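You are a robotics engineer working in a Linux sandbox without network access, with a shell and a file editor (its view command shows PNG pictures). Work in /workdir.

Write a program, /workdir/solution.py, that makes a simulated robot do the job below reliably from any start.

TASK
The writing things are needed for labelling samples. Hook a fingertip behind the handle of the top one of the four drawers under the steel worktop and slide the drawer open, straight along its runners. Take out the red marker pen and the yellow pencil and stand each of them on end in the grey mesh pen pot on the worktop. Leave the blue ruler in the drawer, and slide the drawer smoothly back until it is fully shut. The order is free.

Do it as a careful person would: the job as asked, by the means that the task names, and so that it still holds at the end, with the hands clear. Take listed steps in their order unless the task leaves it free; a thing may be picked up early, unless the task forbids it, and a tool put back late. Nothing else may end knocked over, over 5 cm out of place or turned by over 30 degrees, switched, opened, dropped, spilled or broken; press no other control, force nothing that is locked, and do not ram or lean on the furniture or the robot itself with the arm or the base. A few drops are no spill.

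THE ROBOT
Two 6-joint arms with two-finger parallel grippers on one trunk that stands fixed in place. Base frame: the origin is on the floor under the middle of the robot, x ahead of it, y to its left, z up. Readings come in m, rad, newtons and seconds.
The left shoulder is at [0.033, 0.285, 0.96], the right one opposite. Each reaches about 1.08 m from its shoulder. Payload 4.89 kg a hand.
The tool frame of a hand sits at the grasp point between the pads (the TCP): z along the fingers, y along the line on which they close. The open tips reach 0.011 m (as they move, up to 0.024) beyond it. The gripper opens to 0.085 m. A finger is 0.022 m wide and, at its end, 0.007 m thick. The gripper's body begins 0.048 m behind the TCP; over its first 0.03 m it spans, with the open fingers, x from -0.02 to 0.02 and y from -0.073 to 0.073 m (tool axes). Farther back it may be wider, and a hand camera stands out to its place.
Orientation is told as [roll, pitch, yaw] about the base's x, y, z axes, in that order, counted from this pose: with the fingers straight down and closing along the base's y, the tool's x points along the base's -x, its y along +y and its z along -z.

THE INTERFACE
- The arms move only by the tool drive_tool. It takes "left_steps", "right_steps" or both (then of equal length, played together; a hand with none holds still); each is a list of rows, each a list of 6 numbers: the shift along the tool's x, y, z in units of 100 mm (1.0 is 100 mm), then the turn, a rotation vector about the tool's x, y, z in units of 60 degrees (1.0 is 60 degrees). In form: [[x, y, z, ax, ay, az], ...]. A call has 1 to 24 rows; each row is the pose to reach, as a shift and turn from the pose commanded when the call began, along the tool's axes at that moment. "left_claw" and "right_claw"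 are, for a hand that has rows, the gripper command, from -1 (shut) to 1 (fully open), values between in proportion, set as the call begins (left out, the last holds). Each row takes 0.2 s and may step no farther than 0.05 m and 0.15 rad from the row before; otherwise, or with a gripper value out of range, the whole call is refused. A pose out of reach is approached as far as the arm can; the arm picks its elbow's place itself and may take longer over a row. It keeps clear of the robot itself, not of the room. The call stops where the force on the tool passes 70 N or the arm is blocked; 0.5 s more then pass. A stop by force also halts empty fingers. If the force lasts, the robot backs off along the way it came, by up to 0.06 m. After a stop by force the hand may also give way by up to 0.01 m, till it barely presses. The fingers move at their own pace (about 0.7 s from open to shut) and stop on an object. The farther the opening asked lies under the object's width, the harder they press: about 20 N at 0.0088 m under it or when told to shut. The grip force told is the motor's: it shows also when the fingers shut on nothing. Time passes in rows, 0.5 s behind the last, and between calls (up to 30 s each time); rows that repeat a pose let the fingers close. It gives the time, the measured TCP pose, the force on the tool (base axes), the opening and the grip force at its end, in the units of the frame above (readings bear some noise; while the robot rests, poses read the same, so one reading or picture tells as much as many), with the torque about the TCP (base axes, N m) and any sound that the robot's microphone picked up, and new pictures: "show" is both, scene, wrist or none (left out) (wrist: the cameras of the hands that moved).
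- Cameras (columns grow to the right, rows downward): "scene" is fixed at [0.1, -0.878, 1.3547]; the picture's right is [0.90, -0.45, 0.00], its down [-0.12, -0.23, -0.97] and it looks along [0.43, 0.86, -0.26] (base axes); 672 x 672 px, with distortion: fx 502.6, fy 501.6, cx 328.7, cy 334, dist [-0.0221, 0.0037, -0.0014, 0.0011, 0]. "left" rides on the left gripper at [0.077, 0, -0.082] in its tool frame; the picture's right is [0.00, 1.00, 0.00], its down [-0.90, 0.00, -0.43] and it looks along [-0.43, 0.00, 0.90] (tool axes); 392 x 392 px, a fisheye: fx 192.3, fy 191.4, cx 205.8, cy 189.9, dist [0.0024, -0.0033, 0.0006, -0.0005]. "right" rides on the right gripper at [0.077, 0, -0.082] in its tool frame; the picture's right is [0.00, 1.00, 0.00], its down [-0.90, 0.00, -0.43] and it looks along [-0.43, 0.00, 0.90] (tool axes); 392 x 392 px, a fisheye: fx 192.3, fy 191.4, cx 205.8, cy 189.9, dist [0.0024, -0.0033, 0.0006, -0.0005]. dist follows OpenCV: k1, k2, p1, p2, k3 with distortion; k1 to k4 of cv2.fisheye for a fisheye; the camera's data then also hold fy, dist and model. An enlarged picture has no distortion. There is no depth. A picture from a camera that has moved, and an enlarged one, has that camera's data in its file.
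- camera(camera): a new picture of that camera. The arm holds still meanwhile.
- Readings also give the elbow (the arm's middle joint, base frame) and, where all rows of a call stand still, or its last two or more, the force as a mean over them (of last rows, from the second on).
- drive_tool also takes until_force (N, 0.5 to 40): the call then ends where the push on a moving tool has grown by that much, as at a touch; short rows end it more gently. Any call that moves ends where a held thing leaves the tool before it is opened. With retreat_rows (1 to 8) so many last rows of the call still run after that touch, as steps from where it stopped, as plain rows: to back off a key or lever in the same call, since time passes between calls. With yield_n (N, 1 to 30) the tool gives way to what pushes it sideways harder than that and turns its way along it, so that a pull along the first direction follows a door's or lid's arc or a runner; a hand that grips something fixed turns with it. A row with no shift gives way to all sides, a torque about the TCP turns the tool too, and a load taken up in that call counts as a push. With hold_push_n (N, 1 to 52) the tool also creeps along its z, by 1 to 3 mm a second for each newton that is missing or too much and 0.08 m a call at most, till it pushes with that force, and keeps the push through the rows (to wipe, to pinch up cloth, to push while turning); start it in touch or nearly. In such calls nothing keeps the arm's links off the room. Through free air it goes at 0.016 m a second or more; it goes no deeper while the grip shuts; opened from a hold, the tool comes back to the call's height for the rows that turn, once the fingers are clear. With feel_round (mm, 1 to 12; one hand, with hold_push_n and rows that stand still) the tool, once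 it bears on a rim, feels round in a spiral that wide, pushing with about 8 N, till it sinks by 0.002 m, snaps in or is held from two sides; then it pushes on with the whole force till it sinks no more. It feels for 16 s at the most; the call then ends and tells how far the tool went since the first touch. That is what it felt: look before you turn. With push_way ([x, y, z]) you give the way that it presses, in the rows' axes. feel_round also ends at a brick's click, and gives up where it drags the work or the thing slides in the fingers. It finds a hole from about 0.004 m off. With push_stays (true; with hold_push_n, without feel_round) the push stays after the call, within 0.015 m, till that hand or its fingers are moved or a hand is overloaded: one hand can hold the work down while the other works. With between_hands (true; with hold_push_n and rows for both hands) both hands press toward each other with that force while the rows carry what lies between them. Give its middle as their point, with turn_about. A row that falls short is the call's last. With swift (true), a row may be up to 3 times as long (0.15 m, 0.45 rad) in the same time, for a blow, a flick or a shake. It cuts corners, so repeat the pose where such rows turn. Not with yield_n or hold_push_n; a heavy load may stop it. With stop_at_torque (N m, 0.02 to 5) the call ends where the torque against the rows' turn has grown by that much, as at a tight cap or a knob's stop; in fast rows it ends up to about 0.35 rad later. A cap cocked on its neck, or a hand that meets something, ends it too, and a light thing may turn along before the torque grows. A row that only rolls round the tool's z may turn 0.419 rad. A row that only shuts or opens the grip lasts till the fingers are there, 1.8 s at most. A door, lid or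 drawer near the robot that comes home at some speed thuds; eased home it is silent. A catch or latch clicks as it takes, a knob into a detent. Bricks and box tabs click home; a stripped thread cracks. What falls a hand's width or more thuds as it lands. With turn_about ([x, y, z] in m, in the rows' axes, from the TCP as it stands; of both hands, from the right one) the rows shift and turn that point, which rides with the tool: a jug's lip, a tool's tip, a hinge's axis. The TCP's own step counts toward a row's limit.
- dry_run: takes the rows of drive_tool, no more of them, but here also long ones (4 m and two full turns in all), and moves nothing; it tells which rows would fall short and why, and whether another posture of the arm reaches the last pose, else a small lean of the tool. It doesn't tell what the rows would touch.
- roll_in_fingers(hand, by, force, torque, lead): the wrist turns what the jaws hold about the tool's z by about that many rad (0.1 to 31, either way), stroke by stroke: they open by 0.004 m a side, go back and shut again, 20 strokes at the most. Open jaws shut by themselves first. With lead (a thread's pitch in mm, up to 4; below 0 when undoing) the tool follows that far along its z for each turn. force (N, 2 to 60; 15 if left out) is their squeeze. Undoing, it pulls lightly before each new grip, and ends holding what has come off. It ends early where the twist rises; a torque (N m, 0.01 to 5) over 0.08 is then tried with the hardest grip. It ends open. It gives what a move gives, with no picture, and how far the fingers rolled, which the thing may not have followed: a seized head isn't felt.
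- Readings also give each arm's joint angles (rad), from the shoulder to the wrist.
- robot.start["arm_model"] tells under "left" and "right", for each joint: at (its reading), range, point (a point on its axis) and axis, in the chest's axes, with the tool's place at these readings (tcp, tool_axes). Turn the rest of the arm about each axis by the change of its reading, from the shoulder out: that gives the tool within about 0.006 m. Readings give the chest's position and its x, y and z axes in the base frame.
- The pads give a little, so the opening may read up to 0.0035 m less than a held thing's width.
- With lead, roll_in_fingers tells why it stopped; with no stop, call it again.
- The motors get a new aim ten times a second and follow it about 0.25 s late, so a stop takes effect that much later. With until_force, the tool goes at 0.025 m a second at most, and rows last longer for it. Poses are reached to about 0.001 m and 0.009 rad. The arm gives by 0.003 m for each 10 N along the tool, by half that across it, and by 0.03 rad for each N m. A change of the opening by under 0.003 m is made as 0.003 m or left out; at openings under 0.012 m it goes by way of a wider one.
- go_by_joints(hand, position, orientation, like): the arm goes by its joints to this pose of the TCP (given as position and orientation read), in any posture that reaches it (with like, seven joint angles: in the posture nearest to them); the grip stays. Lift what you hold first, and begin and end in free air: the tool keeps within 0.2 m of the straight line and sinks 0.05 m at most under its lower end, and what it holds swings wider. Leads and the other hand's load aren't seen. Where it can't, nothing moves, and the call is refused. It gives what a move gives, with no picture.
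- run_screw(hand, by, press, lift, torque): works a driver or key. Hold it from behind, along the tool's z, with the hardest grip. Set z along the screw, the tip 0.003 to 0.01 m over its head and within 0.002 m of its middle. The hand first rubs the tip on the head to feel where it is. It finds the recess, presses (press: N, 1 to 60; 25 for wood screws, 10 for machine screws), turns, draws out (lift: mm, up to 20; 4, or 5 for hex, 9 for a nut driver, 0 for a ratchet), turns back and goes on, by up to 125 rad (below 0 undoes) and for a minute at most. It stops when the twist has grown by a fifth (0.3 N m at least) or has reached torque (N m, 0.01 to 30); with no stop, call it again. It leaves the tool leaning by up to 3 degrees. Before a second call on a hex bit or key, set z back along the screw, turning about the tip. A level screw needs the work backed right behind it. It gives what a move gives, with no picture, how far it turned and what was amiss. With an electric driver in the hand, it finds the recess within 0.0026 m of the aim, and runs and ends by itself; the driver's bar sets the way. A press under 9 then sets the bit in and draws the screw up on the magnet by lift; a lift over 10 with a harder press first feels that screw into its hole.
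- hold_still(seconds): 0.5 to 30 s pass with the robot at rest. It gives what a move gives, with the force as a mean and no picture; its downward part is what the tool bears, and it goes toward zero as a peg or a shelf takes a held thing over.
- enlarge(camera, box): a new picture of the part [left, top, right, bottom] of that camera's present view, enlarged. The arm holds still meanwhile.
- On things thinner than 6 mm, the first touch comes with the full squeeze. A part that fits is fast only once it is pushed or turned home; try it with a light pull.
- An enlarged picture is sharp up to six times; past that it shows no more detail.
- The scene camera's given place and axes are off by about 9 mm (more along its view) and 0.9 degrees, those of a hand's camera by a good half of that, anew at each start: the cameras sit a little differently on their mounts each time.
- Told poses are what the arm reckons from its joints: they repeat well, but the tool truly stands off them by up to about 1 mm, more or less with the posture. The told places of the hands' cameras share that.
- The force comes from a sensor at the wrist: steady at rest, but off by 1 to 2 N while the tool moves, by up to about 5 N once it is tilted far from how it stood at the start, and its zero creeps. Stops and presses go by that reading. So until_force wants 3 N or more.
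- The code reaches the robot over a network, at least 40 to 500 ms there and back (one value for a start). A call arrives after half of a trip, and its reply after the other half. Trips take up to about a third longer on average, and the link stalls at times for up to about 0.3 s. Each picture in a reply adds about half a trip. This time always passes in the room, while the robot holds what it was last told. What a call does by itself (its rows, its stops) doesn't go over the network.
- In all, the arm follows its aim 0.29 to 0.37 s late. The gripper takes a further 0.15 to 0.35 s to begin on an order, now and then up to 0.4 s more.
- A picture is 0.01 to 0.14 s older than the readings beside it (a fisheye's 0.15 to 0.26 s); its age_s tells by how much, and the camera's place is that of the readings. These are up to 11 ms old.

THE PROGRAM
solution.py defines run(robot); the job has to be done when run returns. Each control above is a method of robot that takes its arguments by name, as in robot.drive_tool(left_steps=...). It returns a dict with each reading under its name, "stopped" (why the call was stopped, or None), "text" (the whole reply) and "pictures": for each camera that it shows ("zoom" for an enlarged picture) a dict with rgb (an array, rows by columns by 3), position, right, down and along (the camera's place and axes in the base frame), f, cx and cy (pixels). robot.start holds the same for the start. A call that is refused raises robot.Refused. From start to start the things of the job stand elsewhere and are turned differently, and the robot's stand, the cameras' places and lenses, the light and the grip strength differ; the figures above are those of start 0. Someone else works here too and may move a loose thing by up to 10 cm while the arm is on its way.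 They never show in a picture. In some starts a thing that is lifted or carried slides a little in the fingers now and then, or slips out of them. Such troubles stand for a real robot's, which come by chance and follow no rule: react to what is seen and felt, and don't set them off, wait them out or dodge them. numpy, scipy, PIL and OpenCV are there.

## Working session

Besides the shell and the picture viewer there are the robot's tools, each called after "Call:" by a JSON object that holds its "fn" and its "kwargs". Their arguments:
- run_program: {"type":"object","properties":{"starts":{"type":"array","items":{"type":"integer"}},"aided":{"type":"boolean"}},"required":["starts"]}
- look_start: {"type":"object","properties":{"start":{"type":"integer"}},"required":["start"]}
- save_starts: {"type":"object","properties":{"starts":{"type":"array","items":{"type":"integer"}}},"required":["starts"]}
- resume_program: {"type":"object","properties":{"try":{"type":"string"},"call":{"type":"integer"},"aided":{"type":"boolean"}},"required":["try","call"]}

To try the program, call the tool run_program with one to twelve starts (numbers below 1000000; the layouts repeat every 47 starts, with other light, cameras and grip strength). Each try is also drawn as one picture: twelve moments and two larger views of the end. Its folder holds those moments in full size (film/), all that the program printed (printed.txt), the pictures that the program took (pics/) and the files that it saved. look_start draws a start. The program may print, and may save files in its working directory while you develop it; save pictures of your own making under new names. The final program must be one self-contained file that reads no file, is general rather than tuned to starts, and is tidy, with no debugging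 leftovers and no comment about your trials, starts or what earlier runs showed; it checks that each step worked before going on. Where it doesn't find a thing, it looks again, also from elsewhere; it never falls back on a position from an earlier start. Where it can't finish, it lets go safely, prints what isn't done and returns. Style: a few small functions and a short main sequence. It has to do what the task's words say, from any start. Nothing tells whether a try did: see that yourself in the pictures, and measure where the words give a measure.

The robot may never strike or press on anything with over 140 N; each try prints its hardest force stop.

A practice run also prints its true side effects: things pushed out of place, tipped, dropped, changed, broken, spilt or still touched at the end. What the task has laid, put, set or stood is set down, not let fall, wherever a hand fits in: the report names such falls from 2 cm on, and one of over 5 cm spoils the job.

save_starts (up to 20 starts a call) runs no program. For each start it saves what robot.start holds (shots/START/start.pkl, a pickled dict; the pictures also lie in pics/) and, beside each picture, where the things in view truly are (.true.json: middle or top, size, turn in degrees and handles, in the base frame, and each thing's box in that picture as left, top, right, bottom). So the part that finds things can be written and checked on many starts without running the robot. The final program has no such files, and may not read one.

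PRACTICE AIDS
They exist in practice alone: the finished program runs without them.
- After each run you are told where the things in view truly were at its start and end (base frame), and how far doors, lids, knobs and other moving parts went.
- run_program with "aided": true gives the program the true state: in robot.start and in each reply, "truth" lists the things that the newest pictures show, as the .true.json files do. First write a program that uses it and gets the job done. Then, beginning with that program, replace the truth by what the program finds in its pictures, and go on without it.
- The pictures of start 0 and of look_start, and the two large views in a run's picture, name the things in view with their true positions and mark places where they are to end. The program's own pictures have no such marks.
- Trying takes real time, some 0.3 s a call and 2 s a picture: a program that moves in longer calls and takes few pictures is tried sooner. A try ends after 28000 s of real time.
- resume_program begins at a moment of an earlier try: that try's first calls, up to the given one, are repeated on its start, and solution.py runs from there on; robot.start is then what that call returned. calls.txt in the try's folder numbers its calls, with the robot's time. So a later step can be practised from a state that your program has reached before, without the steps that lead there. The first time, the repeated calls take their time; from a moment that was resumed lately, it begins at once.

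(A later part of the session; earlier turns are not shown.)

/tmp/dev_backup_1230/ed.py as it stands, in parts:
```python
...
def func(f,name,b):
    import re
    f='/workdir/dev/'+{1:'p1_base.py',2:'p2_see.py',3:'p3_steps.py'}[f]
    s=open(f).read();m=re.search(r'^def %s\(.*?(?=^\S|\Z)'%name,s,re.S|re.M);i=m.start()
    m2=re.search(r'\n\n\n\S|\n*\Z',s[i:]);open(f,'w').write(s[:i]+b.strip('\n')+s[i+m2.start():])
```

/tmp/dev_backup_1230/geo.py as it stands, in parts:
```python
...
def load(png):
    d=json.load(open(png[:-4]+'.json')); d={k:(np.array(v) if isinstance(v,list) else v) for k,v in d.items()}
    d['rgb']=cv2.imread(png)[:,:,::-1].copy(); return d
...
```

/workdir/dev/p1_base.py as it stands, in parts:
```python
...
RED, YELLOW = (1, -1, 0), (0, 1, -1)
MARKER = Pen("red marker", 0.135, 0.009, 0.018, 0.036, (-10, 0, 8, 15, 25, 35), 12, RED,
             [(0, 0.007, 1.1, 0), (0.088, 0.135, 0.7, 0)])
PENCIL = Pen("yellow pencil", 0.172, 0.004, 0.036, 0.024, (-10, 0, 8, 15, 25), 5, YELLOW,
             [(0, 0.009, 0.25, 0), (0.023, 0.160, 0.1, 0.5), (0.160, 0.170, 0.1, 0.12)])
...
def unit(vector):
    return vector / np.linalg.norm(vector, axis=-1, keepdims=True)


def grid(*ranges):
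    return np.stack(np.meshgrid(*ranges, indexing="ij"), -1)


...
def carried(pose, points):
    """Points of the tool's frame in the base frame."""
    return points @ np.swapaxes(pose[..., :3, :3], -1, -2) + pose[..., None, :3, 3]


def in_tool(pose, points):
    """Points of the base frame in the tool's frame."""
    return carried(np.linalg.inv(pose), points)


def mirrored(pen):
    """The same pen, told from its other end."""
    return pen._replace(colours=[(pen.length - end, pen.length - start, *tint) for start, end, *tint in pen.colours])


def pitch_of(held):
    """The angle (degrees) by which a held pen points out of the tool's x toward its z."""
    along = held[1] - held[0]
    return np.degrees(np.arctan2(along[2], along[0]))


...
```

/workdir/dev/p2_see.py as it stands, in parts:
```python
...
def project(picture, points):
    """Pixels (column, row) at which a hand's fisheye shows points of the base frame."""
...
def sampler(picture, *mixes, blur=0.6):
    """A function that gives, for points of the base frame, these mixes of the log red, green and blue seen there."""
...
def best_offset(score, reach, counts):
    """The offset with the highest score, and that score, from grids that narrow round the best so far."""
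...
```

View /tmp/m.png

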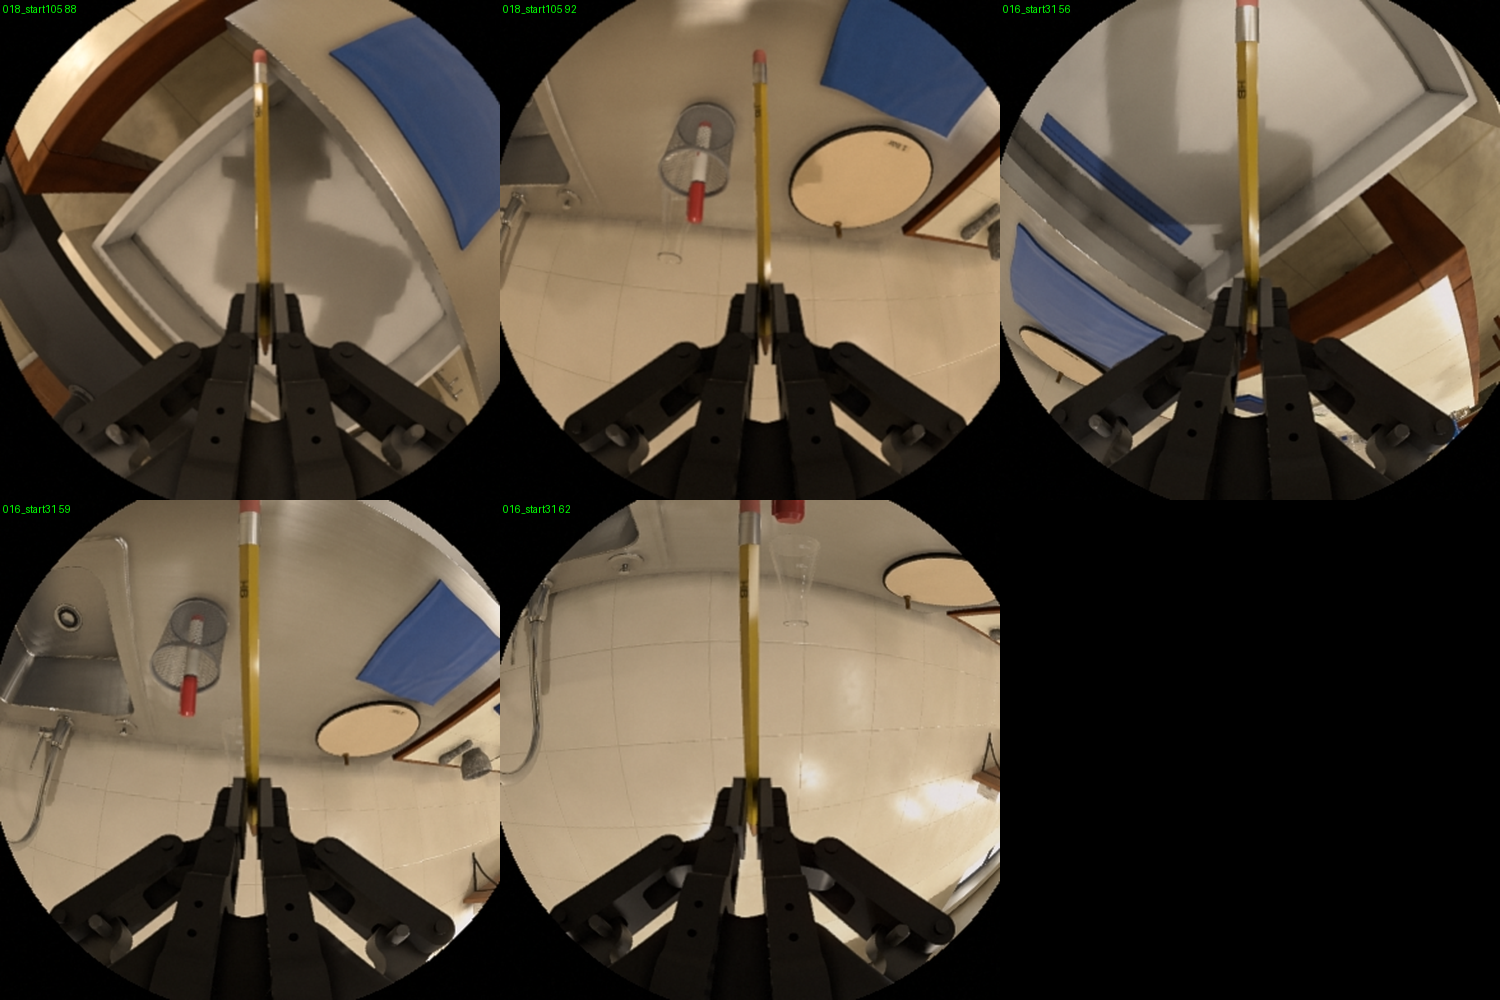

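```bash
cd /workdir; cat > dev/t_hand3.py <<'EOF'
exec(open('/workdir/dev/t_hand2.py').read().split("def fit(")[0])
R0=pickle.load(open('/tmp/handR.pkl','rb'))
def tr(o): return o['true'] if o['true'] is not None else np.zeros(3)
keep=[i for i,(o,r) in enumerate(zip(D,R0)) if i%12==0 or abs(tr(o)).max()>6 or (not o['marker'] and (max(v[2] for v in r)>1.5 or r[0][0]-r[0][3]<0.04 or r[2][0]-r[2][3]<0.05))]
D=[D[i] for i in keep]
def fit(o,clip,mx,over,dpitch=0.001,dslide=3.5):
    picture,pose,gripped=o['pic'],o['pose'],o['gripped'];pen=MARKER if o['marker'] else PENCIL
    if o['flip']: pen=mirrored(pen)
    pad = gripped[0] + pen.grip * unit(gripped[1] - gripped[0])
    def moved(offsets):
        pitch = np.radians(pitch_of(gripped) + np.abs(offsets[:, 0]))
        along = np.c_[np.cos(pitch), 0 * pitch, np.sin(pitch)][:, None]
        spans = np.abs(offsets[:, 1, None, None]) + np.array([[-pen.grip], [pen.length - pen.grip]])
        return carried(pose, pad * (1, 0, 1) + offsets[:, 2, None, None] * np.array([0, 1, 0]) + spans * along)
    tints = sampler(picture, RED, YELLOW)
    stations = np.linspace(pen.grip + 0.016, pen.length + over, 81)
    pattern = sum(np.outer((start < stations) & (stations < end), tint) for start, end, *tint in pen.colours)
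    top=pattern.max(0)*clip
    def match(offsets):
        ends = moved(offsets)
        along = unit(ends[:, 1:] - ends[:, :1])
        axis = ends[:, :1] + stations[:, None] * along
        across = unit(np.cross(along, axis - picture["position"]))
        on, beside = (np.array([tints(axis + k * across) , tints(axis - k * across)]) for k in (0.6 * pen.radius, pen.radius + 0.005))
        seen = (on.max(0) if mx==1 else on.mean(0)) - beside.mean(0)
        seen = (np.clip(seen,0,top) if clip<9 else seen).reshape(len(ends), -1)
        return seen @ unit(pattern.ravel()) / np.sqrt((seen ** 2).sum(1) + 1) - np.abs(offsets) @ (dpitch, dslide, 0)
    offset, score = best_offset(match, [105, 0.03, 0.002], (23, 9, 7))
    e=in_tool(pose,moved(offset[None])[0])
    far=grid(np.linspace(15,105,19),np.linspace(0,0.03,7),np.linspace(-0.002,0.002,5)).reshape(-1,3)
    return score,(e.mean(0)-gripped.mean(0))*1000,abs(offset[0]),match(far).max()
V=eval(sys.argv[1])
def job(i): return [fit(D[i],*v) for v in V]
if __name__=='__main__':
    with Pool(2) as p: R=p.map(job,range(len(D)))
    for k,v in enumerate(V):
        for mk in (True,False):
            idx=[i for i,o in enumerate(D) if o['marker']==mk]
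            err=np.array([np.linalg.norm((R[i][k][1]-tr(D[i]))[[0,2]]) for i in idx]);ey=np.array([abs((R[i][k][1]-tr(D[i]))[1]) for i in idx])
            still=[i for i in idx if abs(tr(D[i])).max()<=6]
            sc=np.array([R[i][k][0] for i in idx]);mar=np.array([R[i][k][0]-R[i][k][3] for i in still])
            print(v,'M' if mk else 'P',len(idx),'err',np.round(np.percentile(err,[50,90,100]),1),'ey %.1f'%ey.max(),'score',np.round(np.percentile(sc,[0,5,50]),2),'margin',np.round(np.percentile(mar,[0,5,10,50]),3),'pitch',np.round(sorted(R[i][k][2] for i in still)[-4:]))
            print('    ',[(D[idx[j]]['run'][2:],D[idx[j]]['n'],int(err[j]),round(sc[j],2)) for j in np.argsort(-err)[:5]])
EOF
OMP_NUM_THREADS=1 OPENBLAS_NUM_THREADS=1 timeout 560 python3 dev/t_hand3.py '[(10,0,0.014),(1,0,0.03),(1,1,0.03),(1,1,0.014)]' 2>&1 | sed 's/np.float64//g'
```

```text
(10, 0, 0.014) M 8 err [2.3 6.6 8.5] ey 1.4 score [0.78 0.78 0.88] margin [0.126 0.137 0.147 0.213] pitch [0. 0. 0. 0.]
     [('3_start21', 36, 8, (0.88)), ('3_start21', 34, 5, (0.89)), ('3_start11', 46, 3, (0.78)), ('3_start19', 42, 2, (0.92)), ('3_start16', 28, 2, (0.78))]
(10, 0, 0.014) P 167 err [ 1.6  5.1 56. ] ey 3.0 score [0.84 0.91 0.95] margin [0.003 0.016 0.029 0.065] pitch [ 7. 10. 68. 68.]
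     [('9_start194', 73, 55, (0.84)), ('9_start194', 75, 55, (0.84)), ('9_start194', 64, 9, (0.86)), ('3_start19', 270, 7, (0.97)), ('3_start19', 262, 7, (0.97))]
(1, 0, 0.03) M 8 err [2.2 9.4 9.4] ey 1.5 score [0.79 0.79 0.88] margin [0.154 0.163 0.173 0.225] pitch [0. 0. 0. 0.]
     [('3_start21', 36, 9, (0.88)), ('3_start21', 34, 9, (0.88)), ('3_start11', 46, 3, (0.79)), ('3_start19', 42, 2, (0.92)), ('3_start16', 28, 2, (0.79))]
(1, 0, 0.03) P 167 err [ 1.5  5.  64.5] ey 2.5 score [0.86 0.9  0.95] margin [-0.001  0.033  0.043  0.07 ] pitch [ 4.  4. 48. 79.]
     [('7_start43', 62, 64, (0.88)), ('6_start31', 62, 38, (0.9)), ('3_start19', 270, 7, (0.96)), ('3_start19', 262, 7, (0.96)), ('4_start24', 59, 6, (0.91))]
(1, 1, 0.03) M 8 err [2.  9.2 9.2] ey 1.0 score [0.79 0.8  0.89] margin [0.157 0.161 0.165 0.195] pitch [0. 0. 0. 0.]
     [('3_start21', 36, 9, (0.89)), ('3_start21', 34, 9, (0.89)), ('3_start11', 46, 3, (0.79)), ('3_start21', 57, 2, (0.95)), ('3_start16', 28, 1, (0.81))]
(1, 1, 0.03) P 167 err [ 1.1  4.8 63.6] ey 3.5 score [0.89 0.93 0.96] margin [-0.     0.04   0.049  0.075] pitch [ 3.  3.  3. 78.]
     [('7_start43', 62, 63, (0.89)), ('4_start24', 59, 8, (0.92)), ('4_start24', 57, 7, (0.92)), ('3_start19', 270, 7, (0.96)), ('3_start19', 262, 7, (0.96))]
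(1, 1, 0.014) M 8 err [2.1 9.4 9.4] ey 1.6 score [0.8  0.81 0.9 ] margin [0.124 0.129 0.135 0.193] pitch [0. 0. 0. 0.]
     [('3_start21', 36, 9, (0.9)), ('3_start21', 34, 9, (0.9)), ('3_start11', 46, 3, (0.8)), ('3_start16', 28, 2, (0.82)), ('3_start19', 42, 2, (0.93))]
(1, 1, 0.014) P 167 err [1.  5.  8.5] ey 3.5 score [0.9  0.94 0.96] margin [0.006 0.042 0.051 0.076] pitch [2. 2. 3. 3.]
     [('4_start24', 59, 8, (0.92)), ('4_start24', 57, 7, (0.92)), ('3_start19', 270, 7, (0.97)), ('3_start19', 262, 7, (0.97)), ('3_start19', 561, 6, (0.95))]
```

```bash
cd /workdir; cat > /tmp/q.py <<'EOF'
import sys;sys.argv=['','[]']
exec(open('/workdir/dev/t_hand3.py').read().split("if __name__")[0])
import matplotlib;matplotlib.use('Agg');import matplotlib.pyplot as plt
fig,ax=plt.subplots(2,3,figsize=(15,9))
for j,(run,n) in enumerate((('017_start43',62),('016_start31',62),('019_start194',73))):
    o=[o for o in D if o['run']==run and o['n']==n][0];pen=mirrored(PENCIL) if o['flip'] else PENCIL
    ends=carried(o['pose'],o['gripped']);st=np.linspace(0.03,0.21,200);along=unit(ends[1]-ends[0]);axis=ends[0]+st[:,None]*along
    across=unit(np.cross(along,axis-o['pic']['position']));t=sampler(o['pic'],RED,YELLOW)
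    b=(t(axis+0.009*across)+t(axis-0.009*across))/2
    for k in (-0.0024,0,0.0024): v=t(axis+k*across)-b;ax[1,j].plot(st,v[:,0],'r');ax[1,j].plot(st,v[:,1],'y')
    ax[0,j].imshow(o['pic']['rgb']);ax[0,j].plot(*project(o['pic'],ends),'c+');ax[0,j].set_title(run)
plt.tight_layout();plt.savefig('/tmp/m.png',dpi=80)
EOF
python3 /tmp/q.py
```

```text
Traceback (most recent call last):
  File "/tmp/q.py", line 3, in <module>
    import matplotlib;matplotlib.use('Agg');import matplotlib.pyplot as plt
    ^^^^^^^^^^^^^^^^^
ModuleNotFoundError: No module named 'matplotlib'
```

View /tmp/m.png

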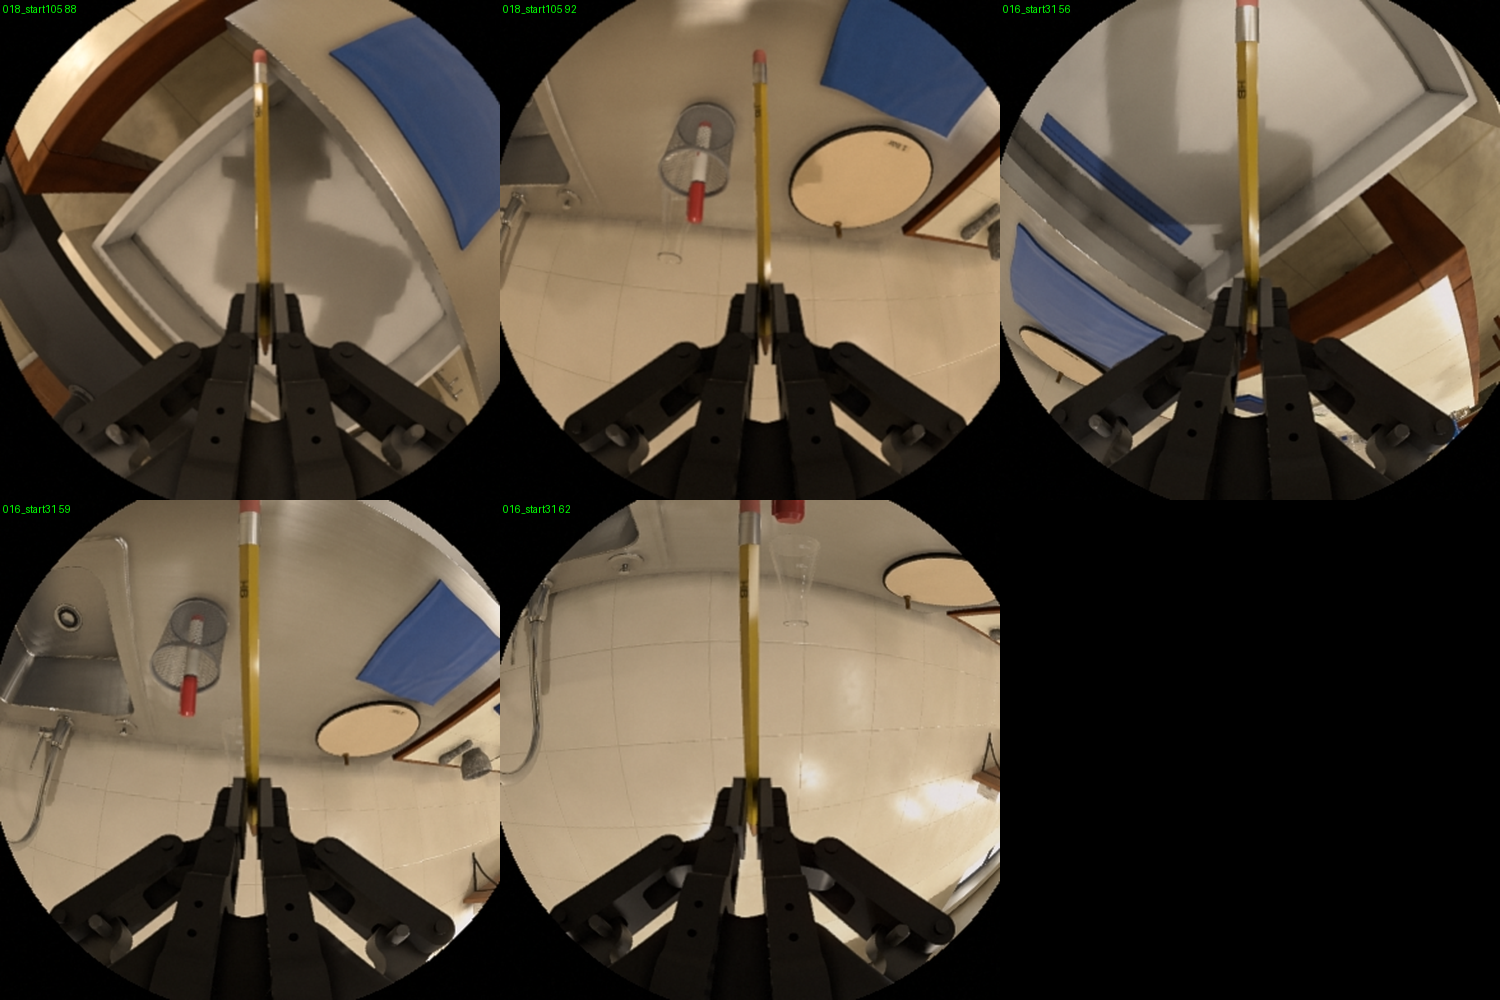

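```bash
cd /workdir; cat > dev/t_hand4.py <<'EOF'
import sys,pickle,numpy as np
src=''.join(open('/workdir/dev/'+f).read() for f in('p1_base.py','p2_see.py','p3_steps.py'));exec(src)
ALL=pickle.load(open('/tmp/hand.pkl','rb'));D=[o for o in ALL if o['gap']>0.0025]
def tr(o): return o['true'] if o['true'] is not None else np.zeros(3)
def colours_at(pen, stations):
    return sum(((start < stations) & (stations < end))[..., None] * np.array(tint) for start, end, *tint in pen.colours)
def fit(o,dp=0.001,ds=3.5,mx=0.8,clip=1,reg=1):
    picture,pose,gripped=o['pic'],o['pose'],o['gripped'];pen=MARKER if o['marker'] else PENCIL
    if o['flip']: pen=mirrored(pen)
    along = unit(gripped[1] - gripped[0])
    pad, eye = (gripped[0] + pen.grip * along) * (1, 0, 1), in_tool(pose, picture["position"])[0]
    line = pad + np.outer(np.arange(0.016, pen.length + 0.02, 0.001), along * (1, 0, 1))
    line = line[project(picture, carried(pose, line))[1] > 2]
    asides = [-pen.radius - 0.006, pen.radius + 0.006, *np.linspace(-mx, mx, 5) * pen.radius]
    tints = sampler(picture, RED, YELLOW)(carried(pose, line[:, None] + np.outer(asides, (0, 1, 0))))
    seen = np.clip(tints[:, 2:].max(1) - tints[:, :2].mean(1), 0, clip*np.max(pen.colours, 0)[2:]).ravel()
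    normals = np.cross(line - eye, (0, 1, 0))
    def direction(swing):
        pitch = np.radians(pitch_of(gripped) + swing)
        return np.stack([np.cos(pitch), 0 * pitch, np.sin(pitch)], -1)
    def match(offsets):
        offsets=np.abs(offsets)
        stations = pen.grip - offsets[:, 1:] + normals @ (eye - pad) / (direction(offsets[:, 0]) @ normals.T)
        pattern = colours_at(pen, np.where(stations>pen.grip - offsets[:, 1:],stations,-1)).reshape(len(offsets), -1)
        return pattern @ seen / np.sqrt((pattern ** 2).sum(1) + 1e-9) / np.sqrt(seen @ seen + reg) - offsets @ (dp, ds)
    offset, score = best_offset(match, [105, 0.03], (61, 9));offset=np.abs(offset)
    e=pad+np.outer(offset[1]+np.array([-pen.grip,pen.length-pen.grip]),direction(offset[0]))
    far=grid(np.linspace(15,105,19),np.linspace(0,0.03,7)).reshape(-1,2)
    return score,(e.mean(0)-gripped.mean(0))*1000,offset[0],match(far).max(),offset[1]
for v in eval(sys.argv[1]):
    R=[fit(o,*v) for o in D]
    for mk in (True,False):
        idx=[i for i,o in enumerate(D) if o['marker']==mk]
        err=np.array([np.linalg.norm((R[i][1]-tr(D[i]))[[0,2]]) for i in idx])
        still=[i for i in idx if abs(tr(D[i])).max()<=6]
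        sc=np.array([R[i][0] for i in idx]);mar=np.array([R[i][0]-R[i][3] for i in still])
        print(v,'M' if mk else 'P',len(idx),'err',np.round(np.percentile(err,[50,90,100]),1),'score',np.round(np.percentile(sc,[0,5,50]),2),'margin',np.round(np.percentile(mar,[0,1,5,50]),3),'pitch',np.round(sorted(R[i][2] for i in still)[-4:]),'slide',np.round(sorted(R[i][4] for i in still)[-3:],3))
        print('    ',[(D[idx[j]]['run'][2:],D[idx[j]]['n'],int(err[j]),round(sc[j],2)) for j in np.argsort(-err)[:5]])
    print('   moved',[(D[i]['run'][2:],D[i]['n'],tr(D[i])[[0,2]].astype(int).tolist(),R[i][1][[0,2]].round().astype(int).tolist(),round(R[i][0],2)) for i in range(len(D)) if abs(tr(D[i])).max()>7][:14])
    print('   empty',[round(fit(o,*v)[0],2) for o in ALL if o['gap']<=0.0025])
EOF
OMP_NUM_THREADS=1 OPENBLAS_NUM_THREADS=1 timeout 560 python3 dev/t_hand4.py '[(0.001,3.5,0.8,1,1)]' 2>&1 | sed 's/np.float64//g'
```

```text
(0.001, 3.5, 0.8, 1, 1) M 265 err [1.  2.3 8.8] score [0.72 0.78 0.94] margin [0.091 0.107 0.145 0.183] pitch [2. 4. 5. 5.] slide [0.003 0.003 0.004]
     [('3_start21', 36, 8, (0.87)), ('3_start21', 34, 8, (0.87)), ('4_start19', 39, 4, (0.96)), ('3_start11', 46, 3, (0.81)), ('7_start53', 32, 3, (0.78))]
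(0.001, 3.5, 0.8, 1, 1) P 421 err [1.  4.  9.1] score [0.93 0.96 0.97] margin [0.046 0.061 0.071 0.086] pitch [2. 4. 4. 4.] slide [0.002 0.002 0.003]
     [('4_start24', 57, 9, (0.93)), ('4_start24', 59, 8, (0.93)), ('3_start19', 270, 7, (0.97)), ('3_start19', 262, 7, (0.97)), ('3_start19', 256, 6, (0.97))]
   moved [('3_start19', 42, [6, 8], [3, 6], (0.93)), ('3_start19', 561, [2, 13], [-1, 8], (0.96)), ('3_start19', 564, [2, 13], [-1, 8], (0.96)), ('3_start19', 567, [3, 13], [-1, 9], (0.97)), ('3_start19', 569, [3, 13], [-1, 9], (0.97)), ('3_start21', 34, [-17, 39], [-13, 31], (0.87)), ('3_start21', 36, [-17, 39], [-13, 31], (0.87)), ('4_start24', 57, [-10, 36], [-8, 27], (0.93)), ('4_start24', 59, [-10, 36], [-8, 28], (0.93)), ('4_start25', 85, [-2, 19], [-3, 16], (0.95)), ('4_start25', 87, [-2, 19], [-3, 16], (0.95))]
   empty []
```

```bash
cd /workdir; OMP_NUM_THREADS=1 OPENBLAS_NUM_THREADS=1 timeout 560 python3 dev/t_hand4.py '[(0.0005,3.5,0.8,1,1),(0.001,3.5,0.8,0.8,1)]' 2>&1 | sed 's/np.float64//g'
```

```text
(0.0005, 3.5, 0.8, 1, 1) M 265 err [1.  2.4 8.8] score [0.72 0.78 0.94] margin [0.085 0.102 0.137 0.174] pitch [4. 5. 5. 5.] slide [0.003 0.003 0.004]
     [('3_start21', 36, 8, (0.89)), ('3_start21', 34, 8, (0.89)), ('4_start19', 39, 4, (0.96)), ('3_start11', 46, 3, (0.81)), ('7_start53', 32, 3, (0.78))]
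(0.0005, 3.5, 0.8, 1, 1) P 421 err [1.  4.  9.1] score [0.94 0.96 0.97] margin [0.04  0.054 0.064 0.078] pitch [2. 4. 4. 4.] slide [0.002 0.002 0.003]
     [('4_start24', 57, 9, (0.95)), ('4_start24', 59, 8, (0.95)), ('3_start19', 270, 7, (0.97)), ('3_start19', 262, 7, (0.97)), ('3_start19', 256, 6, (0.97))]
   moved [('3_start19', 42, [6, 8], [3, 7], (0.94)), ('3_start19', 561, [2, 13], [-1, 8], (0.97)), ('3_start19', 564, [2, 13], [-1, 8], (0.97)), ('3_start19', 567, [3, 13], [-1, 9], (0.97)), ('3_start19', 569, [3, 13], [-1, 9], (0.97)), ('3_start21', 34, [-17, 39], [-13, 31], (0.89)), ('3_start21', 36, [-17, 39], [-13, 31], (0.89)), ('4_start24', 57, [-10, 36], [-8, 27], (0.95)), ('4_start24', 59, [-10, 36], [-8, 28], (0.95)), ('4_start25', 85, [-2, 19], [-3, 16], (0.96)), ('4_start25', 87, [-2, 19], [-3, 16], (0.96))]
   empty []
(0.001, 3.5, 0.8, 0.8, 1) M 265 err [1.  2.3 8.8] score [0.72 0.78 0.94] margin [0.091 0.107 0.146 0.182] pitch [2. 4. 5. 5.] slide [0.003 0.003 0.004]
     [('3_start21', 36, 8, (0.87)), ('3_start21', 34, 8, (0.87)), ('4_start19', 39, 4, (0.96)), ('3_start11', 46, 3, (0.81)), ('7_start53', 32, 3, (0.78))]
(0.001, 3.5, 0.8, 0.8, 1) P 421 err [1.  4.  8.4] score [0.91 0.94 0.96] margin [0.046 0.061 0.074 0.086] pitch [1. 4. 4. 4.] slide [0.003 0.003 0.004]
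     [('4_start24', 59, 8, (0.91)), ('4_start24', 57, 8, (0.91)), ('3_start19', 270, 7, (0.96)), ('3_start19', 262, 7, (0.96)), ('3_start19', 327, 6, (0.96))]
   moved [('3_start19', 42, [6, 8], [3, 6], (0.93)), ('3_start19', 561, [2, 13], [-1, 8], (0.95)), ('3_start19', 564, [2, 13], [-1, 8], (0.95)), ('3_start19', 567, [3, 13], [-1, 9], (0.95)), ('3_start19', 569, [3, 13], [-1, 9], (0.95)), ('3_start21', 34, [-17, 39], [-13, 31], (0.87)), ('3_start21', 36, [-17, 39], [-13, 31], (0.87)), ('4_start24', 57, [-10, 36], [-8, 28], (0.91)), ('4_start24', 59, [-10, 36], [-8, 28], (0.91)), ('4_start25', 85, [-2, 19], [-3, 16], (0.93)), ('4_start25', 87, [-2, 19], [-3, 16], (0.93))]
   empty []
```

```bash
cd /workdir; cat > /tmp/e3.py <<'EOF'
exec(open('/workdir/dev/ed.py').read())
func(2,'fit_pen','''
def colours_at(pen, stations):
    """The pen's redness and yellowness at these distances from its first end."""
    return sum(((start < stations) & (stations < end))[..., None] * np.array(tint) for start, end, *tint in pen.colours)


def fit_pen(picture, pen, ends_for, reach, counts):
    """Of the ends that ends_for makes of offsets, those that match the pen's colours best, and the match (0 to 1)."""
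    tints = sampler(picture, RED, YELLOW)
    stations = np.linspace(-0.014, pen.length + 0.014, 81)
    pattern = unit(colours_at(pen, stations).ravel())

    def match(offsets):
        ends = ends_for(offsets)
        along = unit(ends[:, 1:] - ends[:, :1])
        axis = ends[:, :1] + stations[:, None] * along
        across = unit(np.cross(along, axis - picture["position"]))
        on, beside = (tints(axis + k * across) + tints(axis - k * across)
                      for k in (0.6 * pen.radius, pen.radius + 0.005))
        seen = (on - beside).reshape(len(ends), -1) / 2
        return seen @ pattern / np.sqrt((seen ** 2).sum(1) + 1)
    offset, score = best_offset(match, reach, counts)
    return score, ends_for(offset[None])[0]
''')
func(2,'pen_in_hand','''
def pen_in_hand(picture, pose, pen, gripped):
    """The ends (tool's frame) of the held pen, which may have swung down or slid since it was gripped; else None.

    It stays in the plane between the jaws, so every guess is compared with the same strip of the picture.
    """
    def direction(swing):
        pitch = np.radians(pitch_of(gripped) + swing)
        return np.stack([np.cos(pitch), 0 * pitch, np.sin(pitch)], -1)
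    pad, eye = gripped[0] * (1, 0, 1) + pen.grip * direction(0), in_tool(pose, picture["position"])[0]
    strip = pad + np.outer(np.arange(0.016, pen.length + 0.02, 0.001), direction(0))
    strip = strip[project(picture, carried(pose, strip))[1] > 2]
    asides = [-pen.radius - 0.006, pen.radius + 0.006, *np.linspace(-0.8, 0.8, 5) * pen.radius]
    tints = sampler(picture, RED, YELLOW)(carried(pose, strip[:, None] + np.outer(asides, (0, 1, 0))))
    seen = np.clip(tints[:, 2:].max(1) - tints[:, :2].mean(1), 0, np.max(pen.colours, 0)[2:]).ravel()
    across_sight = np.cross(strip - eye, (0, 1, 0))

    def match(offsets):
        swing, slide = np.abs(offsets).T
        from_pad = across_sight @ (eye - pad) / (direction(swing) @ across_sight.T)
        pattern = colours_at(pen, np.where(from_pad > 0, from_pad + pen.grip - slide[:, None], -1))
        likeness = unit(pattern.reshape(len(offsets), -1) + 1e-9) @ seen / np.sqrt(seen @ seen + 1)
        return likeness - 0.001 * swing - 3.5 * slide
    offset, score = best_offset(match, [105, 0.03], (61, 9))
    swing, slide = np.abs(offset)
    return pad + np.outer(np.array([0, pen.length]) + slide - pen.grip, direction(swing)) if score > 0.55 else None
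''')
EOF
python3 /tmp/e3.py; sh dev/mk.sh final; awk 'length > 120 {print FILENAME": "FNR": "length}' solution.py; sh dev/mk.sh
cat > /tmp/q.py <<'EOF'
import pickle,time
exec(''.join(open('/workdir/dev/'+f).read() for f in('p1_base.py','p2_see.py','p3_steps.py')))
D=pickle.load(open('/tmp/hand.pkl','rb'));E=[];t=time.time()
for o in D:
    pen=MARKER if o['marker'] else PENCIL
    r=pen_in_hand(o['pic'],o['pose'],mirrored(pen) if o['flip'] else pen,o['gripped'])
    E.append(99 if r is None else np.linalg.norm(((r-o['gripped']).mean(0)*1000-(o['true'] if o['true'] is not None else 0))[[0,2]]))
print(np.percentile(E,[50,90,99,100]),(time.time()-t)/len(D))
EOF
OMP_NUM_THREADS=1 timeout 500 python3 /tmp/q.py
```

```text
949 solution.py
1016 solution.py
[1.05485229 3.13653386 6.4033055  9.10618518] 0.024571324923990768
```

Call:
{"fn": "run_program", "kwargs": {"starts": [211,212,213,214,215,216,218,219,220,221,222,241]}}

```text
start 211: the program ran to its end; ended at 203 s after 84 calls; force stops 0; side effects: none; picture: runs/020_start211/film.png
truly, at the start (base frame, m): top sink unit drawer middle [1.125, 0.164, 0.787], slid to 0.0 (shut 0.0, open 0.475); pen pot middle [0.966, -0.027, 0.959], turned 60.0 degrees
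truly, at the end (base frame, m): top sink unit drawer middle [1.125, 0.164, 0.787], slid to -0.0 (shut 0.0, open 0.475); marker pen middle [0.981, -0.035, 0.979], turned 160.0 degrees; pen pot middle [0.967, -0.028, 0.959], turned 60.0 degrees; pencil middle [0.984, -0.024, 0.986], turned -8.0 degrees
truly, parts that move: top sink unit drawer slides from 0 (shut) to 475 (open) mm: 0 at the start, 0 to 463.5 on the way, -0 at the end; second sink unit drawer slides from 0 (shut) to 475 (open) mm: 0 at the start, 0 to 0 on the way, 0 at the end; third sink unit drawer slides from 0 (shut) to 475 (open) mm: 0 at the start, 0 to 0 on the way, 0 at the end

start 212: the program ran to its end; ended at 208 s after 80 calls; force stops 0; side effects: none; picture: runs/020_start212/film.png
truly, at the start (base frame, m): top sink unit drawer middle [1.125, 0.114, 0.787], slid to 0.0 (shut 0.0, open 0.475); pen pot middle [0.974, -0.134, 0.959], turned 171.0 degrees
truly, at the end (base frame, m): top sink unit drawer middle [1.125, 0.114, 0.787], slid to -0.0 (shut 0.0, open 0.475); marker pen middle [0.991, -0.127, 0.98], turned -162.0 degrees; pen pot middle [0.974, -0.134, 0.959], turned 171.0 degrees; pencil middle [0.986, -0.118, 0.987], turned 20.0 degrees
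truly, parts that move: top sink unit drawer slides from 0 (shut) to 475 (open) mm: 0 at the start, 0 to 462.3 on the way, -0 at the end; second sink unit drawer slides from 0 (shut) to 475 (open) mm: 0 at the start, 0 to 0 on the way, 0 at the end; third sink unit drawer slides from 0 (shut) to 475 (open) mm: 0 at the start, 0 to 0 on the way, 0 at the end

start 213: the program ran to its end; ended at 265 s after 107 calls; force stops 0; side effects: none; picture: runs/020_start213/film.png
truly, at the start (base frame, m): top sink unit drawer middle [1.175, 0.064, 0.787], slid to 0.0 (shut 0.0, open 0.475); pen pot middle [0.976, -0.211, 0.959], turned -177.0 degrees
truly, at the end (base frame, m): top sink unit drawer middle [1.175, 0.064, 0.787], slid to -0.0 (shut 0.0, open 0.475); marker pen middle [0.991, -0.21, 0.979], turned -173.0 degrees; pen pot middle [0.977, -0.211, 0.959], turned -177.0 degrees; pencil middle [0.99, -0.197, 0.986], turned -171.0 degrees
truly, parts that move: top sink unit drawer slides from 0 (shut) to 475 (open) mm: 0 at the start, 0 to 461.5 on the way, -0 at the end; second sink unit drawer slides from 0 (shut) to 475 (open) mm: 0 at the start, 0 to 0 on the way, 0 at the end; third sink unit drawer slides from 0 (shut) to 475 (open) mm: 0 at the start, 0 to 0 on the way, 0 at the end

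start 214: the program ran to its end; ended at 189 s after 78 calls; force stops 0; side effects: none; picture: runs/020_start214/film.png
truly, at the start (base frame, m): top sink unit drawer middle [1.075, 0.114, 0.787], slid to 0.0 (shut 0.0, open 0.475); pen pot middle [0.974, -0.138, 0.959], turned 94.0 degrees
truly, at the end (base frame, m): top sink unit drawer middle [1.075, 0.114, 0.787], slid to -0.0 (shut 0.0, open 0.475); marker pen middle [0.992, -0.136, 0.98], turned -171.0 degrees; pen pot middle [0.975, -0.138, 0.959], turned 94.0 degrees; pencil middle [0.987, -0.126, 0.986], turned 18.0 degrees
truly, parts that move: top sink unit drawer slides from 0 (shut) to 475 (open) mm: 0 at the start, 0 to 462.4 on the way, -0 at the end; second sink unit drawer slides from 0 (shut) to 475 (open) mm: 0 at the start, 0 to 0 on the way, 0 at the end; third sink unit drawer slides from 0 (shut) to 475 (open) mm: 0 at the start, 0 to 0 on the way, 0 at the end

start 215: the program ran to its end; ended at 196 s after 76 calls; force stops 0; side effects: none; picture: runs/020_start215/film.png
truly, at the start (base frame, m): top sink unit drawer middle [1.025, 0.014, 0.787], slid to 0.0 (shut 0.0, open 0.475); pen pot middle [0.945, -0.137, 0.959], turned 53.0 degrees
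truly, at the end (base frame, m): top sink unit drawer middle [1.025, 0.014, 0.787], slid to -0.0 (shut 0.0, open 0.475); marker pen middle [0.961, -0.131, 0.98], turned 24.0 degrees; pen pot middle [0.945, -0.137, 0.959], turned 53.0 degrees; pencil middle [0.965, -0.142, 0.988], turned 23.0 degrees
truly, parts that move: top sink unit drawer slides from 0 (shut) to 475 (open) mm: 0 at the start, 0 to 461.4 on the way, -0 at the end; second sink unit drawer slides from 0 (shut) to 475 (open) mm: 0 at the start, 0 to 0 on the way, 0 at the end; third sink unit drawer slides from 0 (shut) to 475 (open) mm: 0 at the start, 0 to 0 on the way, 0 at the end

start 216: the program ran to its end; ended at 181 s after 79 calls; force stops 0; side effects: none; picture: runs/020_start216/film.png
truly, at the start (base frame, m): top sink unit drawer middle [1.025, 0.114, 0.787], slid to 0.0 (shut 0.0, open 0.475); pen pot middle [0.971, -0.242, 0.959], turned -75.0 degrees
truly, at the end (base frame, m): top sink unit drawer middle [1.025, 0.114, 0.787], slid to -0.0 (shut 0.0, open 0.475); marker pen middle [0.987, -0.235, 0.98], turned -164.0 degrees; pen pot middle [0.971, -0.242, 0.959], turned -75.0 degrees; pencil middle [0.989, -0.249, 0.987], turned -160.0 degrees
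truly, parts that move: top sink unit drawer slides from 0 (shut) to 475 (open) mm: 0 at the start, 0 to 462.2 on the way, -0 at the end; second sink unit drawer slides from 0 (shut) to 475 (open) mm: 0 at the start, 0 to 0 on the way, 0 at the end; third sink unit drawer slides from 0 (shut) to 475 (open) mm: 0 at the start, 0 to 0 on the way, 0 at the end; tap spout turns from 0 (shut) to 60 (open) degrees: 0 at the start, 0 to 0 on the way, 0 at the end

start 218: the program ran to its end; ended at 228 s after 85 calls; force stops 0; side effects: none; picture: runs/020_start218/film.png
truly, at the start (base frame, m): top sink unit drawer middle [0.975, 0.064, 0.787], slid to 0.0 (shut 0.0, open 0.475); pen pot middle [0.945, -0.062, 0.959], turned -128.0 degrees
truly, at the end (base frame, m): top sink unit drawer middle [0.975, 0.064, 0.787], slid to -0.0 (shut 0.0, open 0.475); marker pen middle [0.959, -0.069, 0.979], turned 150.0 degrees; pen pot middle [0.945, -0.062, 0.959], turned -128.0 degrees; pencil middle [0.952, -0.08, 0.986], turned 149.0 degrees
truly, parts that move: top sink unit drawer slides from 0 (shut) to 475 (open) mm: 0 at the start, 0 to 442.8 on the way, -0 at the end; second sink unit drawer slides from 0 (shut) to 475 (open) mm: 0 at the start, 0 to 0 on the way, 0 at the end; third sink unit drawer slides from 0 (shut) to 475 (open) mm: 0 at the start, 0 to 0 on the way, 0 at the end

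start 219: the program ran to its end; ended at 301 s after 126 calls; force stops 0; side effects: none; picture: runs/020_start219/film.png
truly, at the start (base frame, m): top sink unit drawer middle [1.025, 0.114, 0.787], slid to 0.0 (shut 0.0, open 0.475); pen pot middle [0.993, -0.185, 0.959], turned 121.0 degrees
truly, at the end (base frame, m): top sink unit drawer middle [1.025, 0.114, 0.787], slid to -0.0 (shut 0.0, open 0.475); marker pen middle [1.007, -0.185, 0.979], turned -177.0 degrees; pen pot middle [0.993, -0.185, 0.959], turned 121.0 degrees; pencil middle [1.006, -0.174, 0.986], turned 14.0 degrees
truly, parts that move: top sink unit drawer slides from 0 (shut) to 475 (open) mm: 0 at the start, 0 to 463.7 on the way, -0 at the end; second sink unit drawer slides from 0 (shut) to 475 (open) mm: 0 at the start, 0 to 0 on the way, 0 at the end; third sink unit drawer slides from 0 (shut) to 475 (open) mm: 0 at the start, 0 to 0 on the way, 0 at the end; tap spout turns from 0 (shut) to 60 (open) degrees: 0 at the start, 0 to 0 on the way, 0 at the end

start 220: the program ran to its end; ended at 242 s after 93 calls; force stops 0; side effects: none; picture: runs/020_start220/film.png
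truly, at the start (base frame, m): top sink unit drawer middle [0.975, 0.064, 0.787], slid to 0.0 (shut 0.0, open 0.475); pen pot middle [0.792, -0.261, 0.959], turned -118.0 degrees
truly, at the end (base frame, m): top sink unit drawer middle [0.975, 0.064, 0.787], slid to -0.0 (shut 0.0, open 0.475); marker pen middle [0.789, -0.253, 0.982], turned -73.0 degrees; pen pot middle [0.792, -0.261, 0.959], turned -118.0 degrees; pencil middle [0.808, -0.254, 0.986], turned 41.0 degrees
truly, parts that move: top sink unit drawer slides from 0 (shut) to 475 (open) mm: 0 at the start, 0 to 443.3 on the way, -0 at the end; second sink unit drawer slides from 0 (shut) to 475 (open) mm: 0 at the start, 0 to 0 on the way, 0 at the end; third sink unit drawer slides from 0 (shut) to 475 (open) mm: 0 at the start, 0 to 0 on the way, 0 at the end

start 221: the program ran to its end; ended at 249 s after 89 calls; force stops 0; side effects: none; picture: runs/020_start221/film.png
truly, at the start (base frame, m): top sink unit drawer middle [0.925, 0.014, 0.787], slid to 0.0 (shut 0.0, open 0.475); pen pot middle [0.886, -0.166, 0.959], turned -83.0 degrees
truly, at the end (base frame, m): top sink unit drawer middle [0.925, 0.014, 0.787], slid to -0.0 (shut 0.0, open 0.475); marker pen middle [0.904, -0.172, 0.98], turned 155.0 degrees; pen pot middle [0.886, -0.166, 0.959], turned -83.0 degrees; pencil middle [0.897, -0.18, 0.998], turned -162.0 degrees
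truly, parts that move: top sink unit drawer slides from 0 (shut) to 475 (open) mm: 0 at the start, 0 to 449.9 on the way, -0 at the end; second sink unit drawer slides from 0 (shut) to 475 (open) mm: 0 at the start, 0 to 0 on the way, 0 at the end; third sink unit drawer slides from 0 (shut) to 475 (open) mm: 0 at the start, 0 to 0 on the way, 0 at the end

start 222: the program ran to its end; ended at 177 s after 79 calls; force stops 0; side effects: none; picture: runs/020_start222/film.png
truly, at the start (base frame, m): top sink unit drawer middle [0.975, 0.064, 0.787], slid to 0.0 (shut 0.0, open 0.475); pen pot middle [0.969, -0.189, 0.959], turned 67.0 degrees
truly, at the end (base frame, m): top sink unit drawer middle [0.975, 0.064, 0.787], slid to -0.0 (shut 0.0, open 0.475); marker pen middle [0.985, -0.191, 0.979], turned 10.0 degrees; pen pot middle [0.969, -0.189, 0.959], turned 67.0 degrees; pencil middle [0.984, -0.176, 0.987], turned 7.0 degrees
truly, parts that move: top sink unit drawer slides from 0 (shut) to 475 (open) mm: 0 at the start, 0 to 438.6 on the way, -0 at the end; second sink unit drawer slides from 0 (shut) to 475 (open) mm: 0 at the start, 0 to 0 on the way, 0 at the end; third sink unit drawer slides from 0 (shut) to 475 (open) mm: 0 at the start, 0 to 0 on the way, 0 at the end

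start 241: the program ran to its end; ended at 219 s after 82 calls; force stops 0; side effects: none; picture: runs/020_start241/film.png
truly, at the start (base frame, m): top sink unit drawer middle [1.088, -0.149, 0.787], slid to 0.0 (shut 0.0, open 0.475); pen pot middle [0.796, -0.321, 0.959], turned 36.0 degrees
truly, at the end (base frame, m): top sink unit drawer middle [1.088, -0.149, 0.787], slid to -0.0 (shut 0.0, open 0.475); marker pen middle [0.812, -0.322, 0.979], turned 7.0 degrees; pen pot middle [0.797, -0.321, 0.959], turned 36.0 degrees; pencil middle [0.811, -0.308, 0.988], turned 6.0 degrees; tap spout middle [0.777, -0.779, 1.182], turned to 0.0 degrees (shut 0.0, open 60.0)
truly, parts that move: top sink unit drawer slides from 0 (shut) to 475 (open) mm: 0 at the start, 0 to 465.4 on the way, -0 at the end; tap spout turns from 0 (shut) to 60 (open) degrees: 0 at the start, 0 to 0 on the way, 0 at the end; second sink unit drawer slides from 0 (shut) to 475 (open) mm: 0 at the start, 0 to 0 on the way, 0 at the end; third sink unit drawer slides from 0 (shut) to 475 (open) mm: 0 at the start, 0 to 0 on the way, 0 at the end
```

```bash
cd /workdir; python3 dev/summ.py '020_*'
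```

```text
020_start211 n=84 t=202.6 takeM standM takeP standP | cabinet=0.79 pot=0.84 pen=0.88 hand=0.95 inpot=0.78 | 
020_start212 n=80 t=208.1 takeM standM takeP standP | cabinet=0.82 pot=0.83 pen=0.87 hand=0.97 inpot=0.76 | 
020_start213 n=107 t=264.5 takeM standM takeP standP layP takeP standP | cabinet=0.73 pot=0.86 pen=0.89 hand=0.94 inpot=0.78 | 
020_start214 n=78 t=189.3 takeM standM takeP standP | cabinet=0.79 pot=0.88 pen=0.86 hand=0.95 inpot=0.72 | 
020_start215 n=76 t=196.0 takeM standM takeP standP | cabinet=0.83 pot=0.84 pen=0.88 hand=0.73 inpot=0.84 | 
020_start216 n=79 t=180.6 takeM standM takeP standP | cabinet=0.83 pot=0.89 pen=0.87 hand=0.94 inpot=0.74 | 
020_start218 n=85 t=227.3 takeM standM takeP standP | cabinet=0.83 pot=0.86 pen=0.85 hand=0.94 inpot=0.76 | 
020_start219 n=126 t=301.0 takeM standM layM takeM standM layM takeM standM takeP standP | cabinet=0.84 pot=0.81 pen=0.87 hand=0.84 inpot=0.73 | 
020_start220 n=93 t=241.7 nudgeM takeM standM takeP standP | cabinet=0.81 pot=0.88 pen=0.86 hand=0.95 inpot=0.55 | 
020_start221 n=89 t=248.9 takeM standM takeP standP | cabinet=0.88 pot=0.84 pen=0.84 hand=0.94 inpot=0.75 | 
020_start222 n=79 t=176.6 takeM standM takeP standP | cabinet=0.85 pot=0.84 pen=0.89 hand=0.77 inpot=0.84 | 
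020_start241 n=82 t=218.5 takeM standM takeP standP | cabinet=0.80 pot=0.82 pen=0.86 hand=0.76 inpot=0.82 | 
```

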